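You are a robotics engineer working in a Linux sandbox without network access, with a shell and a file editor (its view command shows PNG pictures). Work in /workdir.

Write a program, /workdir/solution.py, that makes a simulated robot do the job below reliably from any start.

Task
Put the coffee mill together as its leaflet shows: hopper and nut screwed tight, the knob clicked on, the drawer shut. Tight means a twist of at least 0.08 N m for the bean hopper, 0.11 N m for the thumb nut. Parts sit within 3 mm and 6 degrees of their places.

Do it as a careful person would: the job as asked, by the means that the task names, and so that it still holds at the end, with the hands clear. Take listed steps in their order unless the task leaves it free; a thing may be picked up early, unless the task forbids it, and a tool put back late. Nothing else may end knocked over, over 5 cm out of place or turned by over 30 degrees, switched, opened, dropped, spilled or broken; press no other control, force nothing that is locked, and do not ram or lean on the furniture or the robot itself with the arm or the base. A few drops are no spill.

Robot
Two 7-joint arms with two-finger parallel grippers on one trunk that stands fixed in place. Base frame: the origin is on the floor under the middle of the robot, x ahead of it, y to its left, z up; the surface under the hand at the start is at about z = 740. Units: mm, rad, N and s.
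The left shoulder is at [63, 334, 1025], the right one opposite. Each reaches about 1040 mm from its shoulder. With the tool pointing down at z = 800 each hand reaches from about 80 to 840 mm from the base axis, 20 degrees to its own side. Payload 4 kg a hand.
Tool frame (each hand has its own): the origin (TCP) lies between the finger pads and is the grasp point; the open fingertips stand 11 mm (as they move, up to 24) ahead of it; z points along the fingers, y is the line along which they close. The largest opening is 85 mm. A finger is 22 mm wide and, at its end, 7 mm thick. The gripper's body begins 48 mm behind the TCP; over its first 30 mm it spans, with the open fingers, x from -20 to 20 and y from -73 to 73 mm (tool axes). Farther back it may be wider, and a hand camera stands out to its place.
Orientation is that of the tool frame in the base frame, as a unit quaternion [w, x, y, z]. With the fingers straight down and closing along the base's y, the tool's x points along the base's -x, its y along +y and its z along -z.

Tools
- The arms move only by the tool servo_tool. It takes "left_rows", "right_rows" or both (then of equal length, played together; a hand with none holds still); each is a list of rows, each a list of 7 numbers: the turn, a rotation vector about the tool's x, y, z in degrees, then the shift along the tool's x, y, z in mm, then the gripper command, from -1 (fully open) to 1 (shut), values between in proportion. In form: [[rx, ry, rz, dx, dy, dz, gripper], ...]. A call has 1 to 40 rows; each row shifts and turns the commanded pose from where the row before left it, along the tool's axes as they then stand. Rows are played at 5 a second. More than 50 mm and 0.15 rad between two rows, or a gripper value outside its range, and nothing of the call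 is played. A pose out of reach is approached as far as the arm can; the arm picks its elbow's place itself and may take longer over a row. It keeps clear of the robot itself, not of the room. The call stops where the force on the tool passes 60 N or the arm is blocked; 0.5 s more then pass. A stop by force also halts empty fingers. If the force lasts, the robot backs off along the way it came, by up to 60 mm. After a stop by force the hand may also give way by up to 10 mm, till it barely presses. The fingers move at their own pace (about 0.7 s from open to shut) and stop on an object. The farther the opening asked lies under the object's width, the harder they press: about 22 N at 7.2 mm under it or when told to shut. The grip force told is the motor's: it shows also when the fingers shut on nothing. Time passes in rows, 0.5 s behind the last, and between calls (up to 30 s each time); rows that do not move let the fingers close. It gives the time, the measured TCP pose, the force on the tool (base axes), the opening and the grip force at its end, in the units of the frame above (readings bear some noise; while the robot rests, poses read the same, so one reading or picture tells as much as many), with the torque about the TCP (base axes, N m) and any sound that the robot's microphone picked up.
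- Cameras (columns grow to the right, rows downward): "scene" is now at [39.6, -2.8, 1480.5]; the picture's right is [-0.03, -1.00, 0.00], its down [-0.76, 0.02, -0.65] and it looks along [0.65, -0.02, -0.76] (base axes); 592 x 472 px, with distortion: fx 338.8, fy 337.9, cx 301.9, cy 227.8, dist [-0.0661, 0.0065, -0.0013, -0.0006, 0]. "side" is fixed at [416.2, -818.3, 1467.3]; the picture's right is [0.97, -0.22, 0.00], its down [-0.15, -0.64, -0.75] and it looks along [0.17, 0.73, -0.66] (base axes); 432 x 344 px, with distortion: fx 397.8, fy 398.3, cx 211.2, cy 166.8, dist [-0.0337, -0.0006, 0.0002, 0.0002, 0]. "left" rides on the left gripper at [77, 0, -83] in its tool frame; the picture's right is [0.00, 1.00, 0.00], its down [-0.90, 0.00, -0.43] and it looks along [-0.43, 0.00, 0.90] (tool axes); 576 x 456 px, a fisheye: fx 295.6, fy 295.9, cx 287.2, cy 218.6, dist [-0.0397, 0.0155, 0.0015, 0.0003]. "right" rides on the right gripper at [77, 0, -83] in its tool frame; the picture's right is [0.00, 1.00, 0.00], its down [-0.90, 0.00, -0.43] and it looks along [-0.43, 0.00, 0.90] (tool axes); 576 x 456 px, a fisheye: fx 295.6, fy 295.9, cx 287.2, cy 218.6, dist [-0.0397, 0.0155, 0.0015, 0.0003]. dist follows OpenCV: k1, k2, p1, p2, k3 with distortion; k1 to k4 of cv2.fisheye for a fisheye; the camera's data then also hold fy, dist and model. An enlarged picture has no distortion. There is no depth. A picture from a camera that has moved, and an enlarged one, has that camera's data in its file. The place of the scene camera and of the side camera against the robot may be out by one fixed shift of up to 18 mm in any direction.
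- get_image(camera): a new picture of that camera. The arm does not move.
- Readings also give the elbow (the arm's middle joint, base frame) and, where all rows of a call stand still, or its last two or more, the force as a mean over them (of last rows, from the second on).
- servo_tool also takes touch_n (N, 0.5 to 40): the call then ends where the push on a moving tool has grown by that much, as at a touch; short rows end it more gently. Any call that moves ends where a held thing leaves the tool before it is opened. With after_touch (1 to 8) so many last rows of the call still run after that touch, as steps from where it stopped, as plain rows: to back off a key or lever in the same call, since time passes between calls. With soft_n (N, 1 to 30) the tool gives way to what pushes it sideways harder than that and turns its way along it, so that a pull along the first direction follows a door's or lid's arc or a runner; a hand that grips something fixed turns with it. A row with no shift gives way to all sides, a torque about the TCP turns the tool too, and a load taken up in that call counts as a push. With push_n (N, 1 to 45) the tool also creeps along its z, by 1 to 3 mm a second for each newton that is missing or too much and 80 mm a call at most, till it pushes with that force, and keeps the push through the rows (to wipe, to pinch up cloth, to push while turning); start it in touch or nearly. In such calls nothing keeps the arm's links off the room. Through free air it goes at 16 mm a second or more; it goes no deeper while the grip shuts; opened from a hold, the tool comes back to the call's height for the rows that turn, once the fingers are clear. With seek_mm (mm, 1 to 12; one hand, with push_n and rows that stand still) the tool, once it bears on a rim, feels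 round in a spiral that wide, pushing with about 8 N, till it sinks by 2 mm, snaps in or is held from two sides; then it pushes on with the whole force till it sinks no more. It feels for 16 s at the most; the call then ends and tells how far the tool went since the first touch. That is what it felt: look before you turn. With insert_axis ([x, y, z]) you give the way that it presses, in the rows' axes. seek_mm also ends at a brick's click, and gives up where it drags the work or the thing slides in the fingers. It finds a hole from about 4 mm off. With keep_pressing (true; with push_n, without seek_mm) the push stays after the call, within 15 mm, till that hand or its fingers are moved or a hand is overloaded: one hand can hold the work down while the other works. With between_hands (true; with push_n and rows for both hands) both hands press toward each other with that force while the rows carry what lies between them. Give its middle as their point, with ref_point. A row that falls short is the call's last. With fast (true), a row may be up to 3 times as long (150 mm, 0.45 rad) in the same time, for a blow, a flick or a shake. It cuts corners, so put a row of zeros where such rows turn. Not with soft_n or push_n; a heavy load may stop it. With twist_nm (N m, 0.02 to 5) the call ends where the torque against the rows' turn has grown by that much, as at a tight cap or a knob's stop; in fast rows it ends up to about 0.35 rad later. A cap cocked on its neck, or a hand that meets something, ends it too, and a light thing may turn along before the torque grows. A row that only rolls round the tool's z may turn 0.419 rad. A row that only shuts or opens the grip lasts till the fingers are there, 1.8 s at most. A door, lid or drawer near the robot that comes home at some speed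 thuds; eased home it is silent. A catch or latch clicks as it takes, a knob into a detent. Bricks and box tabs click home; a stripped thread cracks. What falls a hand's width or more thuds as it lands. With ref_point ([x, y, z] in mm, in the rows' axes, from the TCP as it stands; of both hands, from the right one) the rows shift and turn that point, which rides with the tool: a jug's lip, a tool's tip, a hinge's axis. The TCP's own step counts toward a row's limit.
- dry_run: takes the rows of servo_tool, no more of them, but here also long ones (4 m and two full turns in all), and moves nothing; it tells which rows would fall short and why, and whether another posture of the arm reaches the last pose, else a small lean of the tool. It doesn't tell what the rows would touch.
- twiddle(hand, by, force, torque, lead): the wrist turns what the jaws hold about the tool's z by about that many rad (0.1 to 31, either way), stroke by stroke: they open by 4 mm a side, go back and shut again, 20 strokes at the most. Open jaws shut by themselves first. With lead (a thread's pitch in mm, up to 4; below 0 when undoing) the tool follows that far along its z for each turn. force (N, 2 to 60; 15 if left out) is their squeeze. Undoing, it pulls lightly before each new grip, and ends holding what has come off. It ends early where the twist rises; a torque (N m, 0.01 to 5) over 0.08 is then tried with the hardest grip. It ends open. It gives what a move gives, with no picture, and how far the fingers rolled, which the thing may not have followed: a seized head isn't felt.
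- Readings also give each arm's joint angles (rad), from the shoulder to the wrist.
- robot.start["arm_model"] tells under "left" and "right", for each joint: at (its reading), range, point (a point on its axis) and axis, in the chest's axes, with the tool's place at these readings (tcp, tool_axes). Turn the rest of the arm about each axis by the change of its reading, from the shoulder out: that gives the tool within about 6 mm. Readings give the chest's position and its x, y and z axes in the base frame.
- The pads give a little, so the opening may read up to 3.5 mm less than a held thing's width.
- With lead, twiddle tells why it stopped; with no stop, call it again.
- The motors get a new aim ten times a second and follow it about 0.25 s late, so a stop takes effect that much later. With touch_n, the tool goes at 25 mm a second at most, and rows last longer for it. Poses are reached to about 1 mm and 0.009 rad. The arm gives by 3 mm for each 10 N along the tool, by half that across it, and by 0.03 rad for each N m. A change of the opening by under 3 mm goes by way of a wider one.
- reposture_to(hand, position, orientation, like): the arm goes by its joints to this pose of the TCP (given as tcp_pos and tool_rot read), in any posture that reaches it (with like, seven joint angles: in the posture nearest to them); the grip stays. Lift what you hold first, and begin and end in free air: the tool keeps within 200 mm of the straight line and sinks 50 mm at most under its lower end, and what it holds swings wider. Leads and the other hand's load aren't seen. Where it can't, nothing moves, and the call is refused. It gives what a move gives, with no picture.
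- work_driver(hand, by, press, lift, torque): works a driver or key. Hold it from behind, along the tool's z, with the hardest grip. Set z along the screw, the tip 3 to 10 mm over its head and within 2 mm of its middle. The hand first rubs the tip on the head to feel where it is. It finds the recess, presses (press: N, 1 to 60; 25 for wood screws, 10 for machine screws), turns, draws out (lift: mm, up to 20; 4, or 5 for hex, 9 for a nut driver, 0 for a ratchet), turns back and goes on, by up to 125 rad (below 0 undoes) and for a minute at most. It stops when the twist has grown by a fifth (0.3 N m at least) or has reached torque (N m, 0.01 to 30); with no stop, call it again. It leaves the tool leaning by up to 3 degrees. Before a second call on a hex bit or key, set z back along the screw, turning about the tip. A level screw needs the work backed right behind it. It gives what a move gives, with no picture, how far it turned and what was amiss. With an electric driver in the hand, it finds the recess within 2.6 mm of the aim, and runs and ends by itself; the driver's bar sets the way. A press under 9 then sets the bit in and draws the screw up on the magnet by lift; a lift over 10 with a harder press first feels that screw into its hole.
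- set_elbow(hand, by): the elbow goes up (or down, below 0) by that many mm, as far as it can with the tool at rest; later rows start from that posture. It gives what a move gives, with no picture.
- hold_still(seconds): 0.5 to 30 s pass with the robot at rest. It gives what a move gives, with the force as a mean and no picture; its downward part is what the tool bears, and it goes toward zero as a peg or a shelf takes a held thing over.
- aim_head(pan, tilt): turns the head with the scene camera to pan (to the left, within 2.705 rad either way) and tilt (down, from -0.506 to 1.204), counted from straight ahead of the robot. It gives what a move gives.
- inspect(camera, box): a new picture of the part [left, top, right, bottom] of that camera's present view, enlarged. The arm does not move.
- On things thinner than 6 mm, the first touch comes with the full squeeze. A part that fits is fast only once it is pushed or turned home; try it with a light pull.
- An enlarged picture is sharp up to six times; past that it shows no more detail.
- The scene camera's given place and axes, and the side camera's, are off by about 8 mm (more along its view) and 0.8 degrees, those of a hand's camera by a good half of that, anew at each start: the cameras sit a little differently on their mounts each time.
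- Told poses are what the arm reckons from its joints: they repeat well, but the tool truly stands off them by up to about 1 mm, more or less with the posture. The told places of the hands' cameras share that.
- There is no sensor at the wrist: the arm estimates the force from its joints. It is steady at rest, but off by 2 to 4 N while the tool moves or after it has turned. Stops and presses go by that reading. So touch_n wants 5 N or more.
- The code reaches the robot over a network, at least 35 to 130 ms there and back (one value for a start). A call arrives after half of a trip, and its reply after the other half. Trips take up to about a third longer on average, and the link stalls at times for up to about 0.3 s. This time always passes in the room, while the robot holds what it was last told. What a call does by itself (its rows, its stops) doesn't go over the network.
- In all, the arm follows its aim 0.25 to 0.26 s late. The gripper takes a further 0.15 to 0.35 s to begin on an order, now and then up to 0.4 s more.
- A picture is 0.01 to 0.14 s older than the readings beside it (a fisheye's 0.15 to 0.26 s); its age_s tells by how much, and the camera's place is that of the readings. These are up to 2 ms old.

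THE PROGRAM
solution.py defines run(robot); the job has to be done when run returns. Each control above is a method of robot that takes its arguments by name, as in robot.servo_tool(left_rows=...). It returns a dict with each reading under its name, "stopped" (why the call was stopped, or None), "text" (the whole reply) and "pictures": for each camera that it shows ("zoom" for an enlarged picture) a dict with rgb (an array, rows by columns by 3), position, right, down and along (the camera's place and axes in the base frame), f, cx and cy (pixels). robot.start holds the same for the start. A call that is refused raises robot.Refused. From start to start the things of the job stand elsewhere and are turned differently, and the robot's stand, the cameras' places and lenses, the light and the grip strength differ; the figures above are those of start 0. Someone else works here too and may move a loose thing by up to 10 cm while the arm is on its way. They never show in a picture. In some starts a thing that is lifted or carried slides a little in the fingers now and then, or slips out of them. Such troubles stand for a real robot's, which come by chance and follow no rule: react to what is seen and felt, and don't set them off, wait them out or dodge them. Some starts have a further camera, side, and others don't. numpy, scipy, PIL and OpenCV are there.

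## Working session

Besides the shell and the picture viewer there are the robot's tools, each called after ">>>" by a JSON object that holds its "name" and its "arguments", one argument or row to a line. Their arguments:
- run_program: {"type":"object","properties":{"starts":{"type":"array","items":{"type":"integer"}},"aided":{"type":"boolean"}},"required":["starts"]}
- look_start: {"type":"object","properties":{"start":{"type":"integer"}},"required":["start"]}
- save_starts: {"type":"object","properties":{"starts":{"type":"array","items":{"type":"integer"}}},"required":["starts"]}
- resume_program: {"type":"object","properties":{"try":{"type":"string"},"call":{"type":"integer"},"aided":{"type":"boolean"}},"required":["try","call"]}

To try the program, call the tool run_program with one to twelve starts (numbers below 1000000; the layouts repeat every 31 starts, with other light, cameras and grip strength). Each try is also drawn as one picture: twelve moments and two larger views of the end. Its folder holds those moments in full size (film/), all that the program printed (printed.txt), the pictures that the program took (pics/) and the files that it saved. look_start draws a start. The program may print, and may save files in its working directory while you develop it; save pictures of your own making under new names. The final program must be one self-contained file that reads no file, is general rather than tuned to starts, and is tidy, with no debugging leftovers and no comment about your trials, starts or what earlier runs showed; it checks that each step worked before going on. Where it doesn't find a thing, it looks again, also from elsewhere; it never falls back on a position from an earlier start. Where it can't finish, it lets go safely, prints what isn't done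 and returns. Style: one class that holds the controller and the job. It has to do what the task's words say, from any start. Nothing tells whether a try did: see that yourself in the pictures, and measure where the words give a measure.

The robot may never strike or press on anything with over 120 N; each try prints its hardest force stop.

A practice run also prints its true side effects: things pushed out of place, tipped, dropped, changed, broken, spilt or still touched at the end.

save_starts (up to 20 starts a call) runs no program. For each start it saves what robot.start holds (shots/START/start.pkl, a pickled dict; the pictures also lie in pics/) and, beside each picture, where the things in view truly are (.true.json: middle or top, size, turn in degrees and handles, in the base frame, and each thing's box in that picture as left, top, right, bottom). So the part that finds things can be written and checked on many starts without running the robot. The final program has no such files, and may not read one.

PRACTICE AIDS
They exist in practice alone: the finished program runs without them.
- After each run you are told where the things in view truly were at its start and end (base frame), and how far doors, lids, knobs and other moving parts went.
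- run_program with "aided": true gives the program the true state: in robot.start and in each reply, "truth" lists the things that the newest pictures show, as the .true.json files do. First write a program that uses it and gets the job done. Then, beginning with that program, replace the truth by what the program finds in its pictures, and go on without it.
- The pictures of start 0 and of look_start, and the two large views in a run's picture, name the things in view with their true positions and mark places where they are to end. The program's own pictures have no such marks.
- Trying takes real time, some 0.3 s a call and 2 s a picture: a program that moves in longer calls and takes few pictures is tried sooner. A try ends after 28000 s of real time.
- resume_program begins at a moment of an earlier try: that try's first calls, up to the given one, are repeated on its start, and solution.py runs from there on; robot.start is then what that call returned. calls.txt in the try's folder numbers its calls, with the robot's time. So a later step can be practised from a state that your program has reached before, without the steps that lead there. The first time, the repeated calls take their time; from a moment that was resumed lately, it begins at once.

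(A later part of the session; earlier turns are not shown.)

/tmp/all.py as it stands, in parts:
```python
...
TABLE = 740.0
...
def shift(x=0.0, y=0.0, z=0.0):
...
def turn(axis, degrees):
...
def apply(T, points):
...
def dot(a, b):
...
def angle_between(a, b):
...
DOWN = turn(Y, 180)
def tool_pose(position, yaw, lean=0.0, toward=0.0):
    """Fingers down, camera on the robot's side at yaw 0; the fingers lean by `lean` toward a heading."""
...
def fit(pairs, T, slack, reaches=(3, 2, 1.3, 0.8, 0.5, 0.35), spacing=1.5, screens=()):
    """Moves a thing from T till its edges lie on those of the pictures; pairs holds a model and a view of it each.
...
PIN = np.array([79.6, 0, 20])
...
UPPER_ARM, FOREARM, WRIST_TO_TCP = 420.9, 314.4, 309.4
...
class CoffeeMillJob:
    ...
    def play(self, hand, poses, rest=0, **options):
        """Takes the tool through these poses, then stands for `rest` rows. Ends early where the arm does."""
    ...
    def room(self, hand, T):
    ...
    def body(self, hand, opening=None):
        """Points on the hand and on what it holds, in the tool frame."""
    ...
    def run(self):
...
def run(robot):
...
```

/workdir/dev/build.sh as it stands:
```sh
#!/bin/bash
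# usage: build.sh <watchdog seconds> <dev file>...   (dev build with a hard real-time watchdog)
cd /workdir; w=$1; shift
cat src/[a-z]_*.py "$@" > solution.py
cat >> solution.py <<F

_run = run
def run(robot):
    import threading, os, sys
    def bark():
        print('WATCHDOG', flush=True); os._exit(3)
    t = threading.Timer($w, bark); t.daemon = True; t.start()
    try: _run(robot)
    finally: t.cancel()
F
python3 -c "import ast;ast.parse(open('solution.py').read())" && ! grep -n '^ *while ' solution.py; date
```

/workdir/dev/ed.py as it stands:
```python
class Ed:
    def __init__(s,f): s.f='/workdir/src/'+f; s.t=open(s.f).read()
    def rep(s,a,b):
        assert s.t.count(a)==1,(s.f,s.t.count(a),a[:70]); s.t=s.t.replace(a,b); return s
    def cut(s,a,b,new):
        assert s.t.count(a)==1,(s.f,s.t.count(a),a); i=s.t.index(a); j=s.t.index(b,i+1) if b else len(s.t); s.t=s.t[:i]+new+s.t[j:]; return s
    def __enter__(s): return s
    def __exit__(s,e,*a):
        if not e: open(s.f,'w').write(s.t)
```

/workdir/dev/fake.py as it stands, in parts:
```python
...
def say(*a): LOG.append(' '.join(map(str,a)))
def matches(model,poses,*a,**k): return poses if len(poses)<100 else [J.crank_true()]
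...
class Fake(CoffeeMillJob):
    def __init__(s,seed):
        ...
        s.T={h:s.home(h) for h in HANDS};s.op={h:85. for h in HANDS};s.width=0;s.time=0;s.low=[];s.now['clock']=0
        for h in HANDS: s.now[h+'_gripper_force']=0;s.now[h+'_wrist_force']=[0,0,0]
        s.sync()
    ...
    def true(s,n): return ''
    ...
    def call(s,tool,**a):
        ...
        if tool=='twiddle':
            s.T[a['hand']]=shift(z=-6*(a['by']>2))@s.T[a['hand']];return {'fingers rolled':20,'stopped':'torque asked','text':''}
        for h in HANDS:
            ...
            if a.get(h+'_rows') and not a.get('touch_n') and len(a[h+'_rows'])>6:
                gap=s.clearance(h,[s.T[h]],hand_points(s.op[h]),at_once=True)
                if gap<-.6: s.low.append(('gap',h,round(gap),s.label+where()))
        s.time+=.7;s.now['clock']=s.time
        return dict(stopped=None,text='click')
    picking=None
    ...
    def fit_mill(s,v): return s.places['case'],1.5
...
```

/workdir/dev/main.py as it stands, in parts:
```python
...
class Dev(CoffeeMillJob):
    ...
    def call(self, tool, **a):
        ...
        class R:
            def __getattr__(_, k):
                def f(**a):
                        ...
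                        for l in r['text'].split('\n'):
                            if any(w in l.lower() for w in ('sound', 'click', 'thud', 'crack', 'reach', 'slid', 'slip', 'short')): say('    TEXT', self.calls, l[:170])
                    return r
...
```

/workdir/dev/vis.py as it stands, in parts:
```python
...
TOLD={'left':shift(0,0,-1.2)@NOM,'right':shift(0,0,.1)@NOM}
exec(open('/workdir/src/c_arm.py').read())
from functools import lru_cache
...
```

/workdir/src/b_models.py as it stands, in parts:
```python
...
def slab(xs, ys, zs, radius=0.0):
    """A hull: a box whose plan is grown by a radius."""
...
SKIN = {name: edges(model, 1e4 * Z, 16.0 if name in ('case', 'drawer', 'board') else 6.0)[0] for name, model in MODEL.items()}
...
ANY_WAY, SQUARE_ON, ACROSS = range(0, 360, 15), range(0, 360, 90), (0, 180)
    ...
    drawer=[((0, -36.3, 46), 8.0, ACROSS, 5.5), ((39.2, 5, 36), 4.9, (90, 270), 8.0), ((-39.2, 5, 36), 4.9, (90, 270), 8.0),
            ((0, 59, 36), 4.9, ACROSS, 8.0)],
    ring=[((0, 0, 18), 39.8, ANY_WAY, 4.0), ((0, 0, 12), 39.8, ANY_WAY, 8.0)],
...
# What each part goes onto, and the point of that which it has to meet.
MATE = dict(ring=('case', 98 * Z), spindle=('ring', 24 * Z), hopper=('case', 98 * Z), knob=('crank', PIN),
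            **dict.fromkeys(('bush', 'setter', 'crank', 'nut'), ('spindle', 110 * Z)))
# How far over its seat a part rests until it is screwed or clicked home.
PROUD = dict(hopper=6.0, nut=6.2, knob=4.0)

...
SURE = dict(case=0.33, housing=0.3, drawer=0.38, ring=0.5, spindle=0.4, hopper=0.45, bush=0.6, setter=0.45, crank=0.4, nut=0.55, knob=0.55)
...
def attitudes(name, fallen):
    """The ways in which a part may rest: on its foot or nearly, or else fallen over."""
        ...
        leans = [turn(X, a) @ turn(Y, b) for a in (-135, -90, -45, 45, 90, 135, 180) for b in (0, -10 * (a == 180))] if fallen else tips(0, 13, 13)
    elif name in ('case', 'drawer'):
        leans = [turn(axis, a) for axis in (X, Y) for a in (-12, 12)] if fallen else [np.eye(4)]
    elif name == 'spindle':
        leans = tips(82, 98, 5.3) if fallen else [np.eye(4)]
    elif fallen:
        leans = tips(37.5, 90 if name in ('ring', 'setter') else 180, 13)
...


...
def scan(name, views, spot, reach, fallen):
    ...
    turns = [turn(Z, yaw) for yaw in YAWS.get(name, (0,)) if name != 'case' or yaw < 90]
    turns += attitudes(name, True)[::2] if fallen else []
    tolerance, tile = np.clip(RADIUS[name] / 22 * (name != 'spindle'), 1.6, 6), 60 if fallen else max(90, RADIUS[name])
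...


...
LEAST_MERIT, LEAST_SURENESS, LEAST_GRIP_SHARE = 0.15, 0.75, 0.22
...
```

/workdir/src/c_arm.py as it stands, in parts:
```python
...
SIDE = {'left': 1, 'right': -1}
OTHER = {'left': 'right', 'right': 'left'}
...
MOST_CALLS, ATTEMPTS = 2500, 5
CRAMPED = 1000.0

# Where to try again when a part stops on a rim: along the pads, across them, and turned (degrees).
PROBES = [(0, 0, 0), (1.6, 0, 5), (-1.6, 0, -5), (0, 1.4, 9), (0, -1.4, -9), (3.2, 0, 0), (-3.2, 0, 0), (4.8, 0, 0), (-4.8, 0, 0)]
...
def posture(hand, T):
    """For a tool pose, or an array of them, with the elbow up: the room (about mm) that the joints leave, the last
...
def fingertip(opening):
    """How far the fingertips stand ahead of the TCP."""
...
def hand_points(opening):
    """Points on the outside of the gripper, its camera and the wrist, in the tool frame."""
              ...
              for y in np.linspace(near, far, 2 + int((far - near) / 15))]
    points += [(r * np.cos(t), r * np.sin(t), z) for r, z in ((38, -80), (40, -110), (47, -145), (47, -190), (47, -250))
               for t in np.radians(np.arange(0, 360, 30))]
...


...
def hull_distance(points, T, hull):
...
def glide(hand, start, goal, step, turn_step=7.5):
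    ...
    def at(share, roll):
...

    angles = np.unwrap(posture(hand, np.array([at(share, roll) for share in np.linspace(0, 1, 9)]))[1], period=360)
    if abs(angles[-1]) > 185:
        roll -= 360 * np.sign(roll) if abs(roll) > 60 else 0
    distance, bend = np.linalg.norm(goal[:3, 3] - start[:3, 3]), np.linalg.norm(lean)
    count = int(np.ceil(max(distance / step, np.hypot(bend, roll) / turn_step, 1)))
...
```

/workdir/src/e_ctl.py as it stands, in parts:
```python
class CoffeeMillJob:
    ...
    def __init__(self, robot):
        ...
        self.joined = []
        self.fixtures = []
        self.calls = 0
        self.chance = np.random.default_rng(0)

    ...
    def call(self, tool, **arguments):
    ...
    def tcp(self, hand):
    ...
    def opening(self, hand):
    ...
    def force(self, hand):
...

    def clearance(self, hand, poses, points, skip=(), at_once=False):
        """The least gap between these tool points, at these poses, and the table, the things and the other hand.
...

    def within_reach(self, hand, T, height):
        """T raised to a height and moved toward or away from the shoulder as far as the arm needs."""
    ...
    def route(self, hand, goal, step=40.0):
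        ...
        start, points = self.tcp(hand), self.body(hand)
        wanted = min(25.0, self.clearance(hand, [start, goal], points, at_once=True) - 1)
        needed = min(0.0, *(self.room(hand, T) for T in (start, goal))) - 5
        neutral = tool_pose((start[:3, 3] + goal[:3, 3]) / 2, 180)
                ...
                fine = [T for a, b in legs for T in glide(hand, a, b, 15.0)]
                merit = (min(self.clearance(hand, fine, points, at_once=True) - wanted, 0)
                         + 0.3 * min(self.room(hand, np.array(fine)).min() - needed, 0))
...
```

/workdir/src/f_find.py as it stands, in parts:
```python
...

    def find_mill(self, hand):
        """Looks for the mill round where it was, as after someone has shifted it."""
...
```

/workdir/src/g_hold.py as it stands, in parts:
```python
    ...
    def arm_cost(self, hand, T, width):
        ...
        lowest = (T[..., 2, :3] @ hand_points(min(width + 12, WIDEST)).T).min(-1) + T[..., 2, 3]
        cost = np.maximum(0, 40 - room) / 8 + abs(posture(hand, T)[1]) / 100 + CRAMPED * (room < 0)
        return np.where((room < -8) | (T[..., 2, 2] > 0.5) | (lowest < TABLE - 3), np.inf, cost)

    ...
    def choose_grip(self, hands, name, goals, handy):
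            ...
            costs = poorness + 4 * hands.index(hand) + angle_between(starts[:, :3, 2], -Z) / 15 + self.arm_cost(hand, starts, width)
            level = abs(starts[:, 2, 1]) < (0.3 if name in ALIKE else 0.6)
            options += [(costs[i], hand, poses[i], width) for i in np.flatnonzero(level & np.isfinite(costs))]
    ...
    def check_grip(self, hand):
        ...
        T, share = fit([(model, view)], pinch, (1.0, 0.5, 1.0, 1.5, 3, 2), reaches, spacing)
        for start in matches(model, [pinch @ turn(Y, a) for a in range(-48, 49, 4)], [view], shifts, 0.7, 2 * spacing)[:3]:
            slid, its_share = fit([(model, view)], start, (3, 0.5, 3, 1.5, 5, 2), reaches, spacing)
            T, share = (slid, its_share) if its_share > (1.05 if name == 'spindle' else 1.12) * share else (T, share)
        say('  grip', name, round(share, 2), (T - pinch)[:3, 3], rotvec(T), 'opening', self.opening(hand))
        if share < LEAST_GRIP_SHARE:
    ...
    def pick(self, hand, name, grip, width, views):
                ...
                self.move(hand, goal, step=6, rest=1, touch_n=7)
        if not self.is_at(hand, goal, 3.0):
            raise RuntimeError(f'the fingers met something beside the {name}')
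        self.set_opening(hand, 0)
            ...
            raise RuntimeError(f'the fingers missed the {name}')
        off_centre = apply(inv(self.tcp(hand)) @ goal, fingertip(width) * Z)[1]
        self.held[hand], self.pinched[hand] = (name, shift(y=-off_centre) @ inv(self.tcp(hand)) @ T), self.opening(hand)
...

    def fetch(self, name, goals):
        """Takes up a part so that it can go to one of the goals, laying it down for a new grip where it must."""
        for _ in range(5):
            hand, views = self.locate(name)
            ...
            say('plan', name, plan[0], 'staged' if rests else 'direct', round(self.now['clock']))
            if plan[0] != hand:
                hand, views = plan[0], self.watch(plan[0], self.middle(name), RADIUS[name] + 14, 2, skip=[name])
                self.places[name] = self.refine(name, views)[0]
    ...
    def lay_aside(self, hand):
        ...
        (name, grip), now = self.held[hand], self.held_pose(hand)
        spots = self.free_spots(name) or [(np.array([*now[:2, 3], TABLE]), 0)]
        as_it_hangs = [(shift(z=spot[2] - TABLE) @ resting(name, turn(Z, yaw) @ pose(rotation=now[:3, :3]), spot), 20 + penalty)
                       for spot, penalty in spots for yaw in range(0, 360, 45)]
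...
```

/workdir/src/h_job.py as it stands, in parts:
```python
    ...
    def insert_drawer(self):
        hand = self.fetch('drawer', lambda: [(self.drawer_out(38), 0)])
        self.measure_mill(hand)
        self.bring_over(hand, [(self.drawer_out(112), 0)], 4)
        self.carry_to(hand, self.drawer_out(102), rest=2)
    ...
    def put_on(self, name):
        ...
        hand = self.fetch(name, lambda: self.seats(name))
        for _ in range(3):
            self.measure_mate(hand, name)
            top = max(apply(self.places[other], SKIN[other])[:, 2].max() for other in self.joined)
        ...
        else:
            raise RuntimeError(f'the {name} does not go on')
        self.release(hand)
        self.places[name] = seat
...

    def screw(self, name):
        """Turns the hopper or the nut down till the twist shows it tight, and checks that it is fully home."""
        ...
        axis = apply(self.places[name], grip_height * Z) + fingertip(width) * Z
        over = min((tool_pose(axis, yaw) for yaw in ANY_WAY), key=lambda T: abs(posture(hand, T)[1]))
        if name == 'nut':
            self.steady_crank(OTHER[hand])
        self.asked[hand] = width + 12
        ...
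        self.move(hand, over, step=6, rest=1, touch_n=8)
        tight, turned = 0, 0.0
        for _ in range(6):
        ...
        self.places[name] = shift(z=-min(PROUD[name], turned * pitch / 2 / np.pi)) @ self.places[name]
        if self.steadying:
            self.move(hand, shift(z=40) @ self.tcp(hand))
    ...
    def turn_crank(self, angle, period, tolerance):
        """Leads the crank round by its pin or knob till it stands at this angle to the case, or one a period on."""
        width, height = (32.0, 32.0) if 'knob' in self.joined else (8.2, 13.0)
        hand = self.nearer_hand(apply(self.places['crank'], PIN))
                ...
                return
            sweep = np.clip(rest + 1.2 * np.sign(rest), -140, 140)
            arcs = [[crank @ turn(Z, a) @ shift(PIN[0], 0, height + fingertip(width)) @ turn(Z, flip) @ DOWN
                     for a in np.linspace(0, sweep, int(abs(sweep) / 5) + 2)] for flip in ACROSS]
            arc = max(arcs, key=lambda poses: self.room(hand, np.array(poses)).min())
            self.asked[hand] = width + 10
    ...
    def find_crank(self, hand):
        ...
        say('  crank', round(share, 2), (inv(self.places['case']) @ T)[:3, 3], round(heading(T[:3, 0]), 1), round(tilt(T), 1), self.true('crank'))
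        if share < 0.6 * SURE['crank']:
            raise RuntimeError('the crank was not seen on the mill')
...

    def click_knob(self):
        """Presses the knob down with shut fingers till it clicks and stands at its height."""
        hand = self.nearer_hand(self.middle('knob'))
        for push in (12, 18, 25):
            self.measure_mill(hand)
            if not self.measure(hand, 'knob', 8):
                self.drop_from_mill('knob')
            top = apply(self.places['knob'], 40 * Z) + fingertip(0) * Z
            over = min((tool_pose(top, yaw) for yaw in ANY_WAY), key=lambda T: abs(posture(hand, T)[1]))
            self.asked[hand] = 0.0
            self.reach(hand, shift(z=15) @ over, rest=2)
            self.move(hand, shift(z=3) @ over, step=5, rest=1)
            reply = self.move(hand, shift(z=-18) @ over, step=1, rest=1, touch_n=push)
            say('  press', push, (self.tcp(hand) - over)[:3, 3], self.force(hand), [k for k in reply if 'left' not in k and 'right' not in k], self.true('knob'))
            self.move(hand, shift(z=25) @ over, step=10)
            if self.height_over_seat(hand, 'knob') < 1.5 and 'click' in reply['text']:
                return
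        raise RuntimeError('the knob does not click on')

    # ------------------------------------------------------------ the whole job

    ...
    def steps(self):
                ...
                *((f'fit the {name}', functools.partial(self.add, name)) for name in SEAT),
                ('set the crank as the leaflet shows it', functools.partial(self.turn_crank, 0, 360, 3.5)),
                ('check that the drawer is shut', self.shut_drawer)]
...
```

View /tmp/m.png

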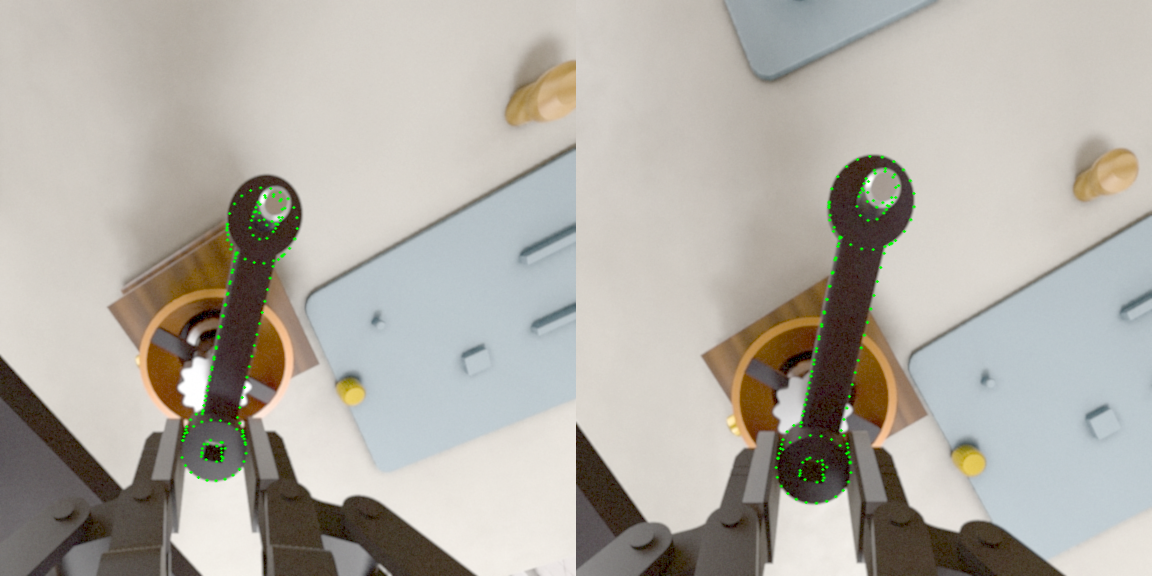

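```bash
cd /workdir; cp -r src /tmp/src_020; cat > /tmp/e.py <<'E'
exec(open('/workdir/dev/ed.py').read())
with Ed('e_ctl.py') as e:
    e.cut("    def clearance(self", "    def within_reach", '''    def clearances(self, hand, poses, points, skip=(), at_once=False):
        """The least gaps between these tool points, at these poses, and the table, the other hand and each thing.
        The other hand counts as having made way, unless the move is made at once."""
        points = np.vstack([apply(T, points) for T in poses])
        other = (self.tcp if at_once else self.home)(OTHER[hand])
        other = hull_distance(points, other, [slab((-50, 105), (-80, 80), (-350, -45))]) - 15
        low = points[points[:, 2] < TABLE + 330]
        gaps = [hull_distance(low, *obstacle) if len(low) else 99 for obstacle in self.obstacles(skip)]
        return np.array([points[:, 2].min() - TABLE, other, *gaps])

    def clearance(self, hand, poses, points, skip=()):
        return self.clearances(hand, poses, points, skip).min()

''')
    e.rep("""        wanted = min(25.0, self.clearance(hand, [start, goal], points, at_once=True) - 1)
""","""        at_ends = self.clearances(hand, [start, goal], points, at_once=True)
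        wanted = np.minimum(np.minimum(at_ends, 0.7 * at_ends) - 1, 25)
""")
    e.rep("min(self.clearance(hand, fine, points, at_once=True) - wanted, 0)","min(*(self.clearances(hand, fine, points, at_once=True) - wanted), 0)")
    e.rep("        self.fixtures = []\n","        self.fixtures = []\n        self.failed_grasps = []\n")
with Ed('c_arm.py') as e:
    e.rep("((38, -80), (40, -110), (47, -145), (47, -190), (47, -250))","((43, -78), (46, -110), (50, -145), (50, -190), (50, -250))")
    e.rep("CRAMPED = 1000.0\n","CRAMPED = 1000.0\nSTROKE = 160.0\n")
with Ed('b_models.py') as e:
    e.rep("""            ((0, 59, 36), 4.9, ACROSS, 8.0)],""","""            ((0, 59, 36), 4.9, ACROSS, 8.0), ((0, -55, 28.3), 19.2, (90, 270), 8.0)],""")
    e.rep("""    elif name in ('case', 'drawer'):
        leans = [turn(axis, a) for axis in (X, Y) for a in (-12, 12)] if fallen else [np.eye(4)]
""","""    elif name in ('case', 'drawer'):
        leans = [turn(axis, a) for axis in (X, Y) for a in (-12, 12)] if fallen else [np.eye(4)]
        if name == 'drawer' and fallen:
            leans += [turn(Y, 90) @ turn(Z, -3), turn(Y, -90) @ turn(Z, 3), turn(X, -90), turn(X, 184)]
""")
    e.rep("attitudes(name, True)[::2] if","attitudes(name, True)[::1 if name == 'drawer' else 2] if")
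    e.rep("PROUD = dict(hopper=6.0, nut=6.2, knob=4.0)","PROUD = dict(hopper=6.0, nut=6.2, knob=1.5)")
with Ed('g_hold.py') as e:
    e.rep("""        cost = np.maximum(0, 40 - room) / 8 + abs(posture(hand, T)[1]) / 100 + CRAMPED * (room < 0)
""","""        lean, across = angle_between(T[..., :3, 2], -Z), -SIDE[hand] * T[..., 1, 3]
        cost = (np.maximum(0, 40 - room) / 8 + abs(posture(hand, T)[1]) / 100 + CRAMPED * (room < 0)
                + np.maximum(0, lean - 50) / 2 + np.maximum(0, across - 120) / 8)
""")
    e.rep("""            level = abs(""","""            for T in self.failed_grasps:
                alike = abs(dot(starts[:, :3, 1], T[:3, 1])) * dot(starts[:, :3, 2], T[:3, 2]) > 0.95
                costs += 20 * (alike & (np.linalg.norm((starts - T)[:, :3, 3], axis=1) < 12))
            level = abs(""")
    e.cut("        for start in matches(model, [pinch","        say('  grip'",'''        swings = [pinch @ turn(Y, angle) for angle in range(-48, 49, 4)]
        tries = [fit([(model, view)], start, (3, 0.5, 3, 1.5, 5, 3), reaches if near else (2.5, *reaches), spacing)
                 for near, starts in ((True, matches(model, swings, [view], shifts, 0.7, 2 * spacing)[:3]), (False, swings[6:19]))
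                 for start in starts]
        slid, its_share = max(tries, key=lambda option: option[1])
        if its_share > (1.05 if name == 'spindle' else 1.12) * share:
            T, share = slid, its_share
''')
    e.rep("""        if not self.is_at(hand, goal, 3.0):
""","""        self.failed_grasps.append(goal)
        if not self.is_at(hand, goal, 3.0):
""")
    e.rep("""        off_centre = apply(""","""        self.failed_grasps.pop()
        off_centre = apply(""")
    e.rep('''    def fetch(self, name, goals):
        """Takes up a part so that it can go to one of the goals, laying it down for a new grip where it must."""''',
'''    def fetch(self, name, goals):
        """Takes up a part so that it can go to one of the goals, laying it down for a new grip where it must.
        The hand measures where the part is to go before it takes hold, so that the carry is short."""''')
    e.rep("""            if plan[0] != hand:
""","""            if name != 'case' and not rests:
                self.measure_mate(plan[0], name)
            if plan[0] != hand:
""")
    e.rep("""        spots = self.free_spots(name) or [(np.array([*now[:2, 3], TABLE]), 0)]
""","""        spots = [spot for spot in self.free_spots(name) if SIDE[hand] * spot[0][1] > -120]
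        spots = spots or [(np.array([450, 250 * SIDE[hand], TABLE + 8]), 0)]
""")
with Ed('b_models.py') as e:
    e.rep("MATE = dict(ring=","MATE = dict(drawer=('case', 0 * Z), ring=")
with Ed('f_find.py') as e:
    e.rep("    def find_mill(self",'''    def mill_stands(self, hand):
        """Whether a picture from where the hand is shows the mill where it was measured."""
        before = self.places['case']
        T, sureness = self.fit_mill([self.look_at(hand, apply(before, 70 * Z), 85)])
        say('  mill stands', round(sureness, 2), (T - before)[:3, 3], round(angle_between(T[:3, 0], before[:3, 0]), 1))
        return sureness > LEAST_SURENESS and np.linalg.norm((T - before)[:, 3]) < 2.5 and angle_between(T[:3, 0], before[:3, 0]) < 2

    def find_mill(self''')
with Ed('h_job.py') as e:
    e.rep("""self.drawer_out(38), 0)])
        self.measure_mill(hand)
""","""self.drawer_out(38), 0)])
""")
    e.cut("        for _ in range(3):\n            self.measure_mate(hand, name)","        else:\n            raise RuntimeError(f'the {name} does not go on')",'''        for again in range(3):
            if again:
                self.measure_mate(hand, name)
            top = max(apply(self.places[other], SKIN[other])[:, 2].max() for other in self.joined)
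            seats = self.seats(name)
            clear = top + 5 - seats[0][0][2, 3]
            seat = self.bring_over(hand, seats, clear + 12)
            if again or self.mill_stands(hand):
                self.carry_to(hand, shift(z=clear) @ seat, step=10, rest=2)
                if self.feel_in(hand, seat):
                    break
                self.move(hand, shift(z=clear + 12 - (self.held_pose(hand) - seat)[2, 3]) @ self.tcp(hand), step=8)
''')
    e.cut("        over = min((tool_pose(axis, yaw)","        if name == 'nut':\n            self.steady",'''        over = self.upright_at(hand, axis) @ turn(Z, -STROKE / 2)
''')
    e.cut("        tight, turned = 0, 0.0","        if self.steadying:",'''        tight, sunk = 0, 0.0
        for _ in range(int(PROUD[name] / pitch * 360 / STROKE) + 8):
            reply = self.call('twiddle', hand=hand, by=float(np.radians(STROKE)), force=15, torque=twist, lead=pitch)
            sunk = min(PROUD[name], sunk + reply['fingers rolled'] * pitch / 2 / np.pi)
            say('  twiddle', name, reply['fingers rolled'], reply['stopped'], self.tcp(hand)[:3, 3] - axis, np.degrees(self.now[hand + '_joint angles']), round(self.now['clock']), self.true(name), self.true('case'))
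            tight = tight + 1 if 'torque asked' in (reply['stopped'] or '') else 0
            if tight > 1 or self.opening(hand) < width:
                break
            self.move(hand, shift(z=-sunk) @ over, rest=1)
        self.draw_back(hand)
        self.places[name] = shift(z=-sunk) @ self.places[name]
''')
    e.rep("    def screw(self",'''    def upright_at(self, hand, point):
        """The tool pose at a point with the fingers down and the wrist in the middle of its range."""
        return min((tool_pose(point, yaw) for yaw in ANY_WAY), key=lambda T: abs(posture(hand, T)[1]))

    def screw(self''')
    e.rep("if share < 0.6 * SURE['crank']:","if share < 0.4 * SURE['crank']:")
    e.cut("    def click_knob","    # ------------------------------------------------------------ the whole job",'''    def click_knob(self):
        """Presses the knob down with shut fingers, harder each time till it clicks, and checks its height."""
        hand = self.nearer_hand(self.middle('knob'))
        self.height_over_seat(hand, 'knob')
        over = self.upright_at(hand, apply(self.places['knob'], 40 * Z) + fingertip(0) * Z)
        self.asked[hand] = 0.0
        self.reach(hand, shift(z=15) @ over, rest=2)
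        for push in (12, 18, 25):
            self.move(hand, shift(z=3) @ over, step=5, rest=1)
            reply = self.move(hand, shift(z=-18) @ over, step=1, rest=1, touch_n=push)
            say('  press', push, (self.tcp(hand) - over)[:3, 3], self.force(hand), reply.get('heard'), reply['stopped'], self.true('knob'))
            if reply.get('heard'):
                break
        self.move(hand, shift(z=25) @ over, step=10)
        if self.height_over_seat(hand, 'knob') > 2 or not (reply.get('heard') or reply['stopped']):
            raise RuntimeError('the knob does not click on')

''')
t=open('/workdir/dev/main.py').read()
t=t.replace("('sound', 'click',","('heard', 'sound', 'click',"); open('/workdir/dev/main.py','w').write(t)
t=open('/workdir/dev/fake.py').read()
t=t.replace("s.clearance(h,[s.T[h]],hand_points(s.op[h]),at_once=True)","s.clearances(h,[s.T[h]],hand_points(s.op[h]),at_once=True).min()").replace("s.T[a['hand']]=shift(z=-6*(a['by']>2))@s.T[a['hand']];return {'fingers rolled':20","return {'fingers rolled':20").replace("text='click')","text='click',heard='click')").replace("s.now[h+'_gripper_force']=0;","s.now[h+'_gripper_force']=0;s.now[h+'_joint angles']=[0];")
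open('/workdir/dev/fake.py','w').write(t)
E
python3 /tmp/e.py && dev/state.sh runs/020_start5 9 && dev/build.sh 2000 dev/main.py /tmp/state.py
```

```text
call 439
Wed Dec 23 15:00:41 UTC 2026
```

>>> {"name": "resume_program", "arguments": {
  "try": "runs/020_start5",
  "call": 439,
  "aided": true
}}

```text
start 5: the program ran to its end; ended at 1480 s after 209 calls; force stops 0; side effects: none; picture: runs/021_start5/film.png
truly, at the start (base frame, mm): mill case middle [675.0, -121.0, 789.0], turned -97.0 degrees; grounds drawer middle [720.0, 59.0, 774.0], turned 57.0 degrees; burr ring middle [544.0, 8.0, 760.0], turned 100.0 degrees; burr spindle middle [595.0, 31.0, 808.0], turned -84.0 degrees; bearing bush middle [764.0, -227.0, 760.0], turned 13.0 degrees; grind setter middle [683.0, -364.0, 761.0], turned -89.0 degrees; crank middle [660.0, -427.0, 761.0], turned 4.0 degrees; bean hopper middle [658.0, 201.0, 781.0], turned 22.0 degrees; thumb nut middle [515.0, -148.0, 749.0], turned -161.0 degrees; crank knob middle [498.0, -219.0, 760.0], turned -17.0 degrees; parts board middle [667.0, 109.0, 751.0], turned -84.0 degrees; parts board middle [692.0, -344.0, 751.0], turned -89.0 degrees
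truly, at the end (base frame, mm): mill case middle [404.0, 1.0, 789.0], turned -90.0 degrees; grounds drawer middle [384.0, 0.0, 780.0], turned -90.0 degrees; burr ring middle [404.0, 1.0, 837.0], turned 86.0 degrees; burr spindle middle [405.0, 1.0, 880.0], turned 85.0 degrees; bearing bush middle [405.0, 1.0, 891.0], turned -91.0 degrees; grind setter middle [405.0, 1.0, 907.0], turned -175.0 degrees; crank middle [406.0, -38.0, 925.0], turned -87.0 degrees; bean hopper middle [404.0, 1.0, 859.0], turned 165.0 degrees; thumb nut middle [405.0, 1.0, 938.0], turned -83.0 degrees; crank knob middle [408.0, -78.0, 940.0], turned -119.0 degrees
The coffee mill is put together.
```

```bash
cd /workdir; cut -c1-230 runs/021_start5/out.txt
```

```text
locate nut right nut 1.37 [ 514.7 -148.9  748.7] 0 0 <515 -148 749 y-161 t0>
plan nut right direct 905
mill right 1.93 [404.    0.2 739.9] -89.5 <404 1 789 y-90 t0>
  measure spindle right 0.78 [ 0.   0.7 78.4] -29.7 0.4 <405 0 879 y-133 t0>
  last look 0.79 tool 0 lean 0 25.7
  shut 25.5 25.7 27.1 [-0.1 -0.1  0.6] [-0.7 -0.4  0.1]
  grip nut 0.74 [0.2 0.2 0.2] [-0.3  0.4  0. ] opening 25.5
  grip nut 0.75 [ 0.1  0.  -0.1] [-0.1  0.3  0. ] opening 25.5
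  mill stands 2.83 [ 0.3 -0.4 -0.2] 0.3
  lowered [ 0.2  0.3 -0.6] [-0.9  0.6  2.8]
  measure nut right 0.69 [  0.4  -0.  192.6] 30.3 0.3 <404 0 943 y-131 t0>
mill left 2.06 [405.3   0.2 739.7] -89.4 <404 1 789 y-90 t0>
  crank 0.58 [  0.5  -0.3 172.4] 46.5 1.6 <432 29 924 y47 t2>
  fork left 28.526534528529908
mill right 1.91 [404.   -0.3 739.8] -89.7 <404 1 789 y-90 t0>
  measure nut right 0.71 [ -0.1   0.1 193. ] 30.1 0.2 <404 0 943 y-131 t0>
  twiddle nut 2.793 None [ 0.1 -1.4 -0.1] [ 54.8  27.2  17.   88.2  -8.3  65.9 -71.2] 1013 <404 0 943 y70 t0> <404 1 789 y-90 t0>
  twiddle nut 2.793 None [ 0.3  0.1 -0. ] [ 49.6  26.9   8.9  88.   -4.2  65.4 -74.8] 1027 <404 0 943 y-90 t0> <404 1 789 y-90 t0>
  twiddle nut 2.793 None [-0.  -0.1 -0.4] [ 48.6  26.9   7.7  88.   -4.   65.3 -74.9] 1041 <404 0 942 y111 t0> <404 1 789 y-90 t0>
  twiddle nut 2.793 None [ 0.5  0.2 -0.6] [ 48.4  27.1   7.1  87.6  -3.3  65.6 -75.6] 1056 <405 0 942 y-47 t0> <404 1 789 y-90 t0>
  twiddle nut 2.793 None [-0.4  0.2 -3.3] [ 48.   27.    6.5  88.3  -3.2  64.8 -75.7] 1070 <404 1 941 y154 t0> <404 1 789 y-90 t0>
  twiddle nut 2.793 None [-0.9  0.3 -1.7] [ 47.7  27.    6.1  88.   -3.   65.2 -76.3] 1084 <404 1 941 y-5 t0> <404 1 789 y-90 t0>
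  twiddle nut 2.793 None [-0.3 -0.1 -2.1] [ 47.3  26.9   5.7  88.3  -2.9  64.8 -75.9] 1098 <404 0 940 y-163 t0> <404 1 789 y-90 t0>
  twiddle nut 2.793 None [-0.4 -0.4 -2.3] [ 47.   26.9   5.4  88.3  -3.   64.9 -75.9] 1113 <404 0 940 y38 t0> <404 1 789 y-90 t0>
  twiddle nut 2.793 None [-0.5 -0.1 -5.3] [ 47.3  27.2   5.4  88.3  -2.6  64.7 -76.3] 1127 <404 0 939 y-121 t0> <404 1 789 y-90 t0>
  twiddle nut 2.793 None [ 0.1 -0.9 -3. ] [ 46.8  27.    5.1  88.2  -2.8  64.9 -76.3] 1141 <404 0 939 y79 t0> <404 1 789 y-90 t0>
  twiddle nut 2.793 None [-0.3 -0.4 -6.3] [ 47.1  27.3   5.1  88.4  -2.4  64.5 -76.2] 1155 <405 0 939 y-79 t0> <404 1 789 y-90 t0>
  twiddle nut 2.793 None [-0.5 -0.8 -4.3] [ 47.   27.    5.   88.5  -2.4  64.6 -76.4] 1169 <404 0 939 y122 t0> <404 1 789 y-90 t0>
  twiddle nut 2.793 None [ 0.5 -1.4 -4.6] [ 46.5  26.9   4.9  88.6  -2.8  64.4 -75.9] 1184 <405 0 938 y-37 t1> <404 1 789 y-90 t0>
  twiddle nut 2.793 None [ 2.1 -0.1 -7. ] [ 47.2  27.5   5.3  88.2  -2.3  64.5 -76.5] 1198 <406 1 938 y166 t1> <404 1 789 y-90 t0>
  twiddle nut 2.129 the twist at the wrist rose to the torque asked for [ 0.6  1.  -6.7] [ 35.   28.2 -13.6  88.    7.5  64.4  -6.3] 1220 <406 2 938 y47 t2> <404 1 789 y-90 t0>
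  twiddle nut 0.157 the twist at the wrist rose to the torque asked for [ 1.8  1.1 -5.5] [ 25.4  31.2 -28.8  86.2  15.4  67.3  49.2] 1235 <406 3 938 y47 t2> <404 1 789 y-90 t0>
mill right 1.74 [404.7  -0.  739.9] -89.6 <404 1 789 y-90 t0>
  measure nut right 0.65 [ -1.1   0.5 187.3] 30.2 0.3 <405 1 938 y45 t1>
== DONE 10 fit the nut call 544 clock 1262.6 real 785
mill left 1.87 [404.9   0.1 739.9] -89.6 <404 1 789 y-90 t0>
  crank 0.52 [ -0.7   1.1 172.2] 40.9 0.5 <436 27 925 y41 t1>
  crank off by 4.6 <436 27 925 y41 t1>
locate knob right knob 1.18 [ 497.9 -220.   759.6] 0 0 <498 -219 760 y-17 t0>
plan knob right direct 1299
mill right 1.64 [403.7   0.3 739.9] -89.5 <404 1 789 y-90 t0>
  measure crank right 0.5 [ -0.3   2.1 171.3] 41.2 0.5 <436 27 925 y41 t1>
  last look 0.92 tool 0 lean 0 32.0
  shut 31.2 32.0 27.0 [-0.6 -0.  -0.4] [1.  0.6 0.3]
  grip knob 0.88 [-0.1  0.1 -0.5] [-0.4 -0.1  0. ] opening 31.2
  grip knob 0.84 [ 0.2 -0.  -0.3] [ 0.1  0.  -0. ] opening 31.2
  mill stands 2.19 [ 0.7 -0.3  0. ] 0.1
  lowered [ 0.4 -0.1 -1.8] [1.6 0.5 0.6]
  measure knob right 0.8 [-51.8  62.3 180.3] 26.1 0.4 <466 53 941 y8 t1>
mill left 1.88 [404.9   0.3 739.6] -89.4 <404 1 789 y-90 t0>
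  measure knob left 0.81 [-51.5  61.7 181.7] 26.2 0.6 <466 53 941 y8 t1>
    TEXT 603 heard: snap
  press 12 [ 0.6  0.7 -3.6] [-1.6  3.6  2.3] snap stopped in row 15 (left hand): the force on the tool changed by as much as was asked; the commanded pose now lies on the row's line, as far along as the tool got <467 54 938 y8 t2>
mill left 1.6 [404.1  -0.4 739.9] -89.4 <404 1 789 y-90 t0>
  measure knob left 0.85 [-52.2  63.  179.7] 26.2 0.9 <466 53 939 y9 t1>
== DONE 11 fit the knob call 614 clock 1407.3 real 911
mill left 2.31 [405.3  -0.2 739.9] -89.5 <404 1 789 y-90 t0>
  crank 0.6 [ -1.1   1.2 171. ] 40.3 0.5 <436 27 925 y40 t1>
  crank off by -129.8 <436 27 925 y40 t1>
mill left 2.01 [405.2   0.2 739.9] -89.5 <404 1 789 y-90 t0>
  crank 0.78 [  0.7  -0.1 170.6] -87.4 2.0 <406 -38 925 y-87 t0>
  crank off by -2.0 <406 -38 925 y-87 t0>
== DONE 12 set the crank as the leaflet shows it call 637 clock 1452.6 real 959
mill right 1.7 [403.8   0.4 739.9] -89.5 <404 1 789 y-90 t0>
  drawer out -0.6 0.66 <384 0 780 y-90 t0>
== DONE 13 check that the drawer is shut call 647 clock 1476.2 real 980
```

View /workdir/runs/021_start5/film.png

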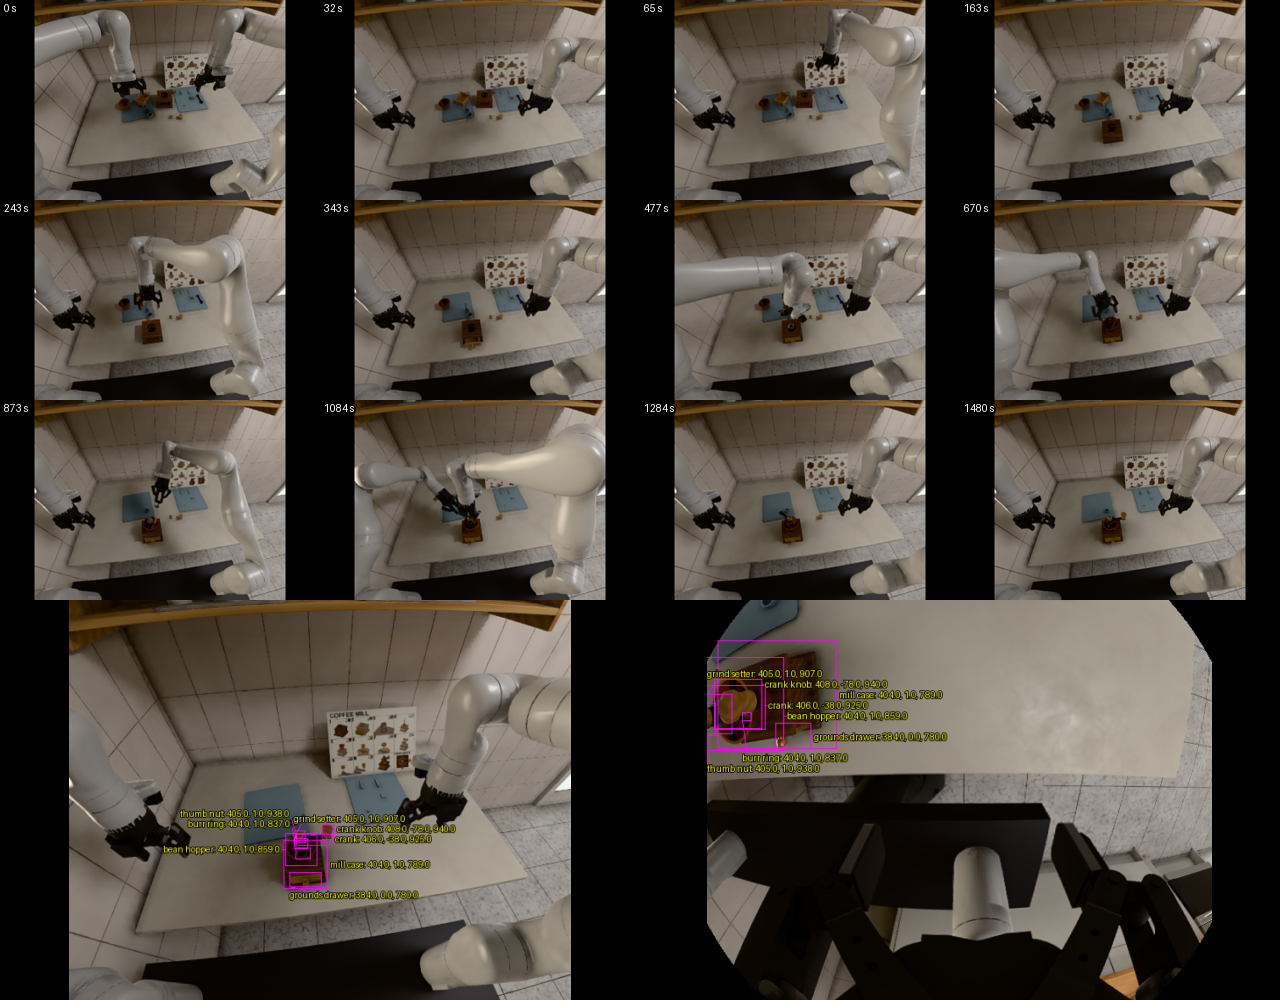

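```bash
cd /workdir; nproc; free -m; cat /sys/fs/cgroup/memory.max /sys/fs/cgroup/cpu.max 2>/dev/null; cat > /tmp/e.py <<'E'
exec(open('/workdir/dev/ed.py').read())
with Ed('h_job.py') as e:
    e.rep("""            sweep = np.clip(rest + 1.2 * np.sign(rest), -140, 140)
            arcs = [[crank @ turn(Z, a) @ shift(PIN[0], 0, height + fingertip(width)) @ turn(Z, flip) @ DOWN
                     for a in np.linspace(0, sweep, int(abs(sweep) / 5) + 2)] for flip in ACROSS]
""","""            sweep, way = np.clip(rest, -140, 140), np.sign(rest)
            angles = [*np.linspace(0, sweep + 6 * way, int(abs(sweep) / 5) + 3), sweep + 2 * way, sweep - 1.5 * way]
            arcs = [[crank @ turn(Z, a) @ shift(PIN[0], 0, height + fingertip(width)) @ turn(Z, flip) @ DOWN for a in angles]
                    for flip in ACROSS]
""")
    e.rep('''till it stands at this angle to the case, or one a period on."""''','''till it stands at this angle to the case, or one a period on.
        It goes a little too far and back, which leaves the setter in the middle of its play."""''')
    e.rep("self.turn_crank, 0, 360, 3.5)","self.turn_crank, 2.5, 360, 2.5)")
E
python3 /tmp/e.py; export OMP_NUM_THREADS=1 OPENBLAS_NUM_THREADS=1; (timeout 250 python3 dev/fake.py 9,14,8 & timeout 250 python3 dev/fake.py 7,0,2; wait) 2>&1 | cut -c1-600
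```

```text
2
               total        used        free      shared  buff/cache   available
Mem:            3984         350        3665          13         186        3634
Swap:              0           0           0
The coffee mill is put together.
9 20s sim 850 case R, drawer L, ring L, spindle L, hopper L, bush R, setter R, crank R staged, crank R, nut R, knob R, ['  fork right 30.0'] {}
The coffee mill is put together.
7 24s sim 923 case L, drawer L, ring L, spindle L, hopper L, bush R, setter R, crank R, nut R, knob R staged, knob L, ['  fork left 27.0'] {}
The coffee mill is put together.
0 20s sim 852 case R, drawer L, ring R, spindle L, hopper L, bush R, setter R, crank R, nut R, knob R, ['  fork right 30.0'] {}
The coffee mill is put together.
2 18s sim 898 case L, drawer L, ring L, spindle L, hopper L, bush R, setter R, crank R, nut L, knob R, ['  fork left 27.0'] {}
The coffee mill is put together.
14 43s sim 963 case L, drawer L, ring L, spindle L, hopper L, bush L staged, bush R, setter R, crank R, nut R, knob R, ['  fork left 27.0'] {}
The coffee mill is put together.
8 25s sim 892 case R, drawer R, ring L, spindle L, hopper L, bush R, setter R, crank R, nut R staged, nut L, knob R, ['  fork right 30.0'] {('room', 'right', 'drawer/measure_mill/watch'): -52, ('room', 'right', 'setter/measure_mill/watch'): -52, ('room', 'right', 'setter/measure/watch'): -48, ('room', 'right', ' crank/measure_mill/watch'): -52, ('room', 'right', ' crank/measure/watch'): -48}
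```

```bash
cd /workdir; export OMP_NUM_THREADS=1 OPENBLAS_NUM_THREADS=1; cat > /tmp/a.py <<'E'
__name__='x'
exec(open('/workdir/dev/fake.py').read())
J=Fake(8); r0=J.route; n=[0]
def route(hand,goal,step=40.):
    P=r0(hand,goal,step); R=J.room(hand,np.array(P))
    if R.min()<-20 and n[0]<2:
        n[0]+=1; print(J.label,J.tcp(hand)[:3,3],goal[:3,3])
        for T,r in zip(P,R): print(T[:3,3],T[:3,2],round(r),round(float(posture(hand,T)[1])),apply(T,-WRIST_TO_TCP*Z),J.clearances(hand,[T],J.body(hand),at_once=True)[:2])
    return P
J.route=route; J.run()
E
timeout 100 python3 /tmp/a.py | cut -c1-170 | head -40
```

```text
drawer [399.9  132.42 961.39] [359.68 116.84 954.27]
[395.43 130.69 960.6 ] [ 0.05  0.22 -0.97] 12 -144 [ 381.31   62.81 1262.13] [206.24  54.24]
[390.96 128.96 959.81] [ 0.09  0.22 -0.97] -6 -153 [ 362.74   60.13 1260.13] [204.45  57.37]
[386.49 127.23 959.02] [ 0.14  0.23 -0.96] -26 -163 [ 344.24   57.59 1257.51] [202.8   59.06]
[382.02 125.5  958.23] [ 0.18  0.23 -0.96] -46 -173 [ 325.82   55.2  1254.25] [201.36  60.62]
[377.56 123.76 957.44] [ 0.23  0.23 -0.95] -52 176 [ 307.53   52.96 1250.37] [200.19  61.76]
[373.09 122.03 956.65] [ 0.27  0.23 -0.93] -29 164 [ 289.38   50.87 1245.88] [199.35  59.71]
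[368.62 120.3  955.86] [ 0.31  0.23 -0.92] -4 152 [ 271.4    48.92 1240.78] [198.89  58.07]
[364.15 118.57 955.06] [ 0.36  0.23 -0.91] 23 138 [ 253.63   47.13 1235.08] [198.85  56.83]
[359.68 116.84 954.27] [ 0.4   0.23 -0.89] 42 124 [ 236.09   45.48 1228.8 ] [199.26  55.97]
setter [399.9  132.42 961.39] [359.68 116.84 954.27]
[395.43 130.69 960.6 ] [ 0.05  0.22 -0.97] 12 -144 [ 381.31   62.81 1262.13] [206.24  54.24]
[390.96 128.96 959.81] [ 0.09  0.22 -0.97] -6 -153 [ 362.74   60.13 1260.13] [204.45  57.37]
[386.49 127.23 959.02] [ 0.14  0.23 -0.96] -26 -163 [ 344.24   57.59 1257.51] [202.8   59.06]
[382.02 125.5  958.23] [ 0.18  0.23 -0.96] -46 -173 [ 325.82   55.2  1254.25] [201.36  60.62]
[377.56 123.76 957.44] [ 0.23  0.23 -0.95] -52 176 [ 307.53   52.96 1250.37] [200.19  61.76]
[373.09 122.03 956.65] [ 0.27  0.23 -0.93] -29 164 [ 289.38   50.87 1245.88] [199.35  59.71]
[368.62 120.3  955.86] [ 0.31  0.23 -0.92] -4 152 [ 271.4    48.92 1240.78] [198.89  58.07]
[364.15 118.57 955.06] [ 0.36  0.23 -0.91] 23 138 [ 253.63   47.13 1235.08] [198.85  56.83]
[359.68 116.84 954.27] [ 0.4   0.23 -0.89] 42 124 [ 236.09   45.48 1228.8 ] [199.26  55.97]
The coffee mill is put together.
```

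```bash
cd /workdir; export OMP_NUM_THREADS=1 OPENBLAS_NUM_THREADS=1; cat > /tmp/e.py <<'E'
exec(open('/workdir/dev/ed.py').read())
with Ed('c_arm.py') as e:
    e.cut("    angles = np.unwrap(","    distance, bend =",'''    def last_joint(roll):
        angles = posture(hand, np.array([at(share, roll) for share in np.linspace(0, 1, 9)]))[1]
        return abs(np.unwrap(angles, period=360)[-1])

    if last_joint(roll) > 190:
        roll = min((roll - 360, roll, roll + 360), key=last_joint)
''')
E
python3 /tmp/e.py; (timeout 250 python3 dev/fake.py 8,3 & timeout 250 python3 dev/fake.py 11,17; wait) 2>&1 | cut -c1-600; dev/build.sh 6000 dev/main.py
```

```text
The coffee mill is put together.
11 17s sim 900 case L, drawer L, ring L, spindle L, hopper L, bush R, setter R, crank L, nut L, knob R, ['  fork left 27.0'] {}
The coffee mill is put together.
8 23s sim 926 case R, drawer R, ring L, spindle L, hopper L, bush R, setter R, crank R, nut R staged, nut L, knob R, ['  fork right 30.0'] {}
The coffee mill is put together.
3 16s sim 868 case R, drawer L, ring L, spindle L, hopper L, bush R, setter R, crank L, nut R, knob R, ['  fork right 30.0'] {}
The coffee mill is put together.
17 22s sim 902 case L, drawer L, ring L, spindle L, hopper L, bush R, setter R, crank R staged, crank R, nut R, knob L, ['  fork left 27.0'] {}
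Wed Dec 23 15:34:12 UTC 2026
```

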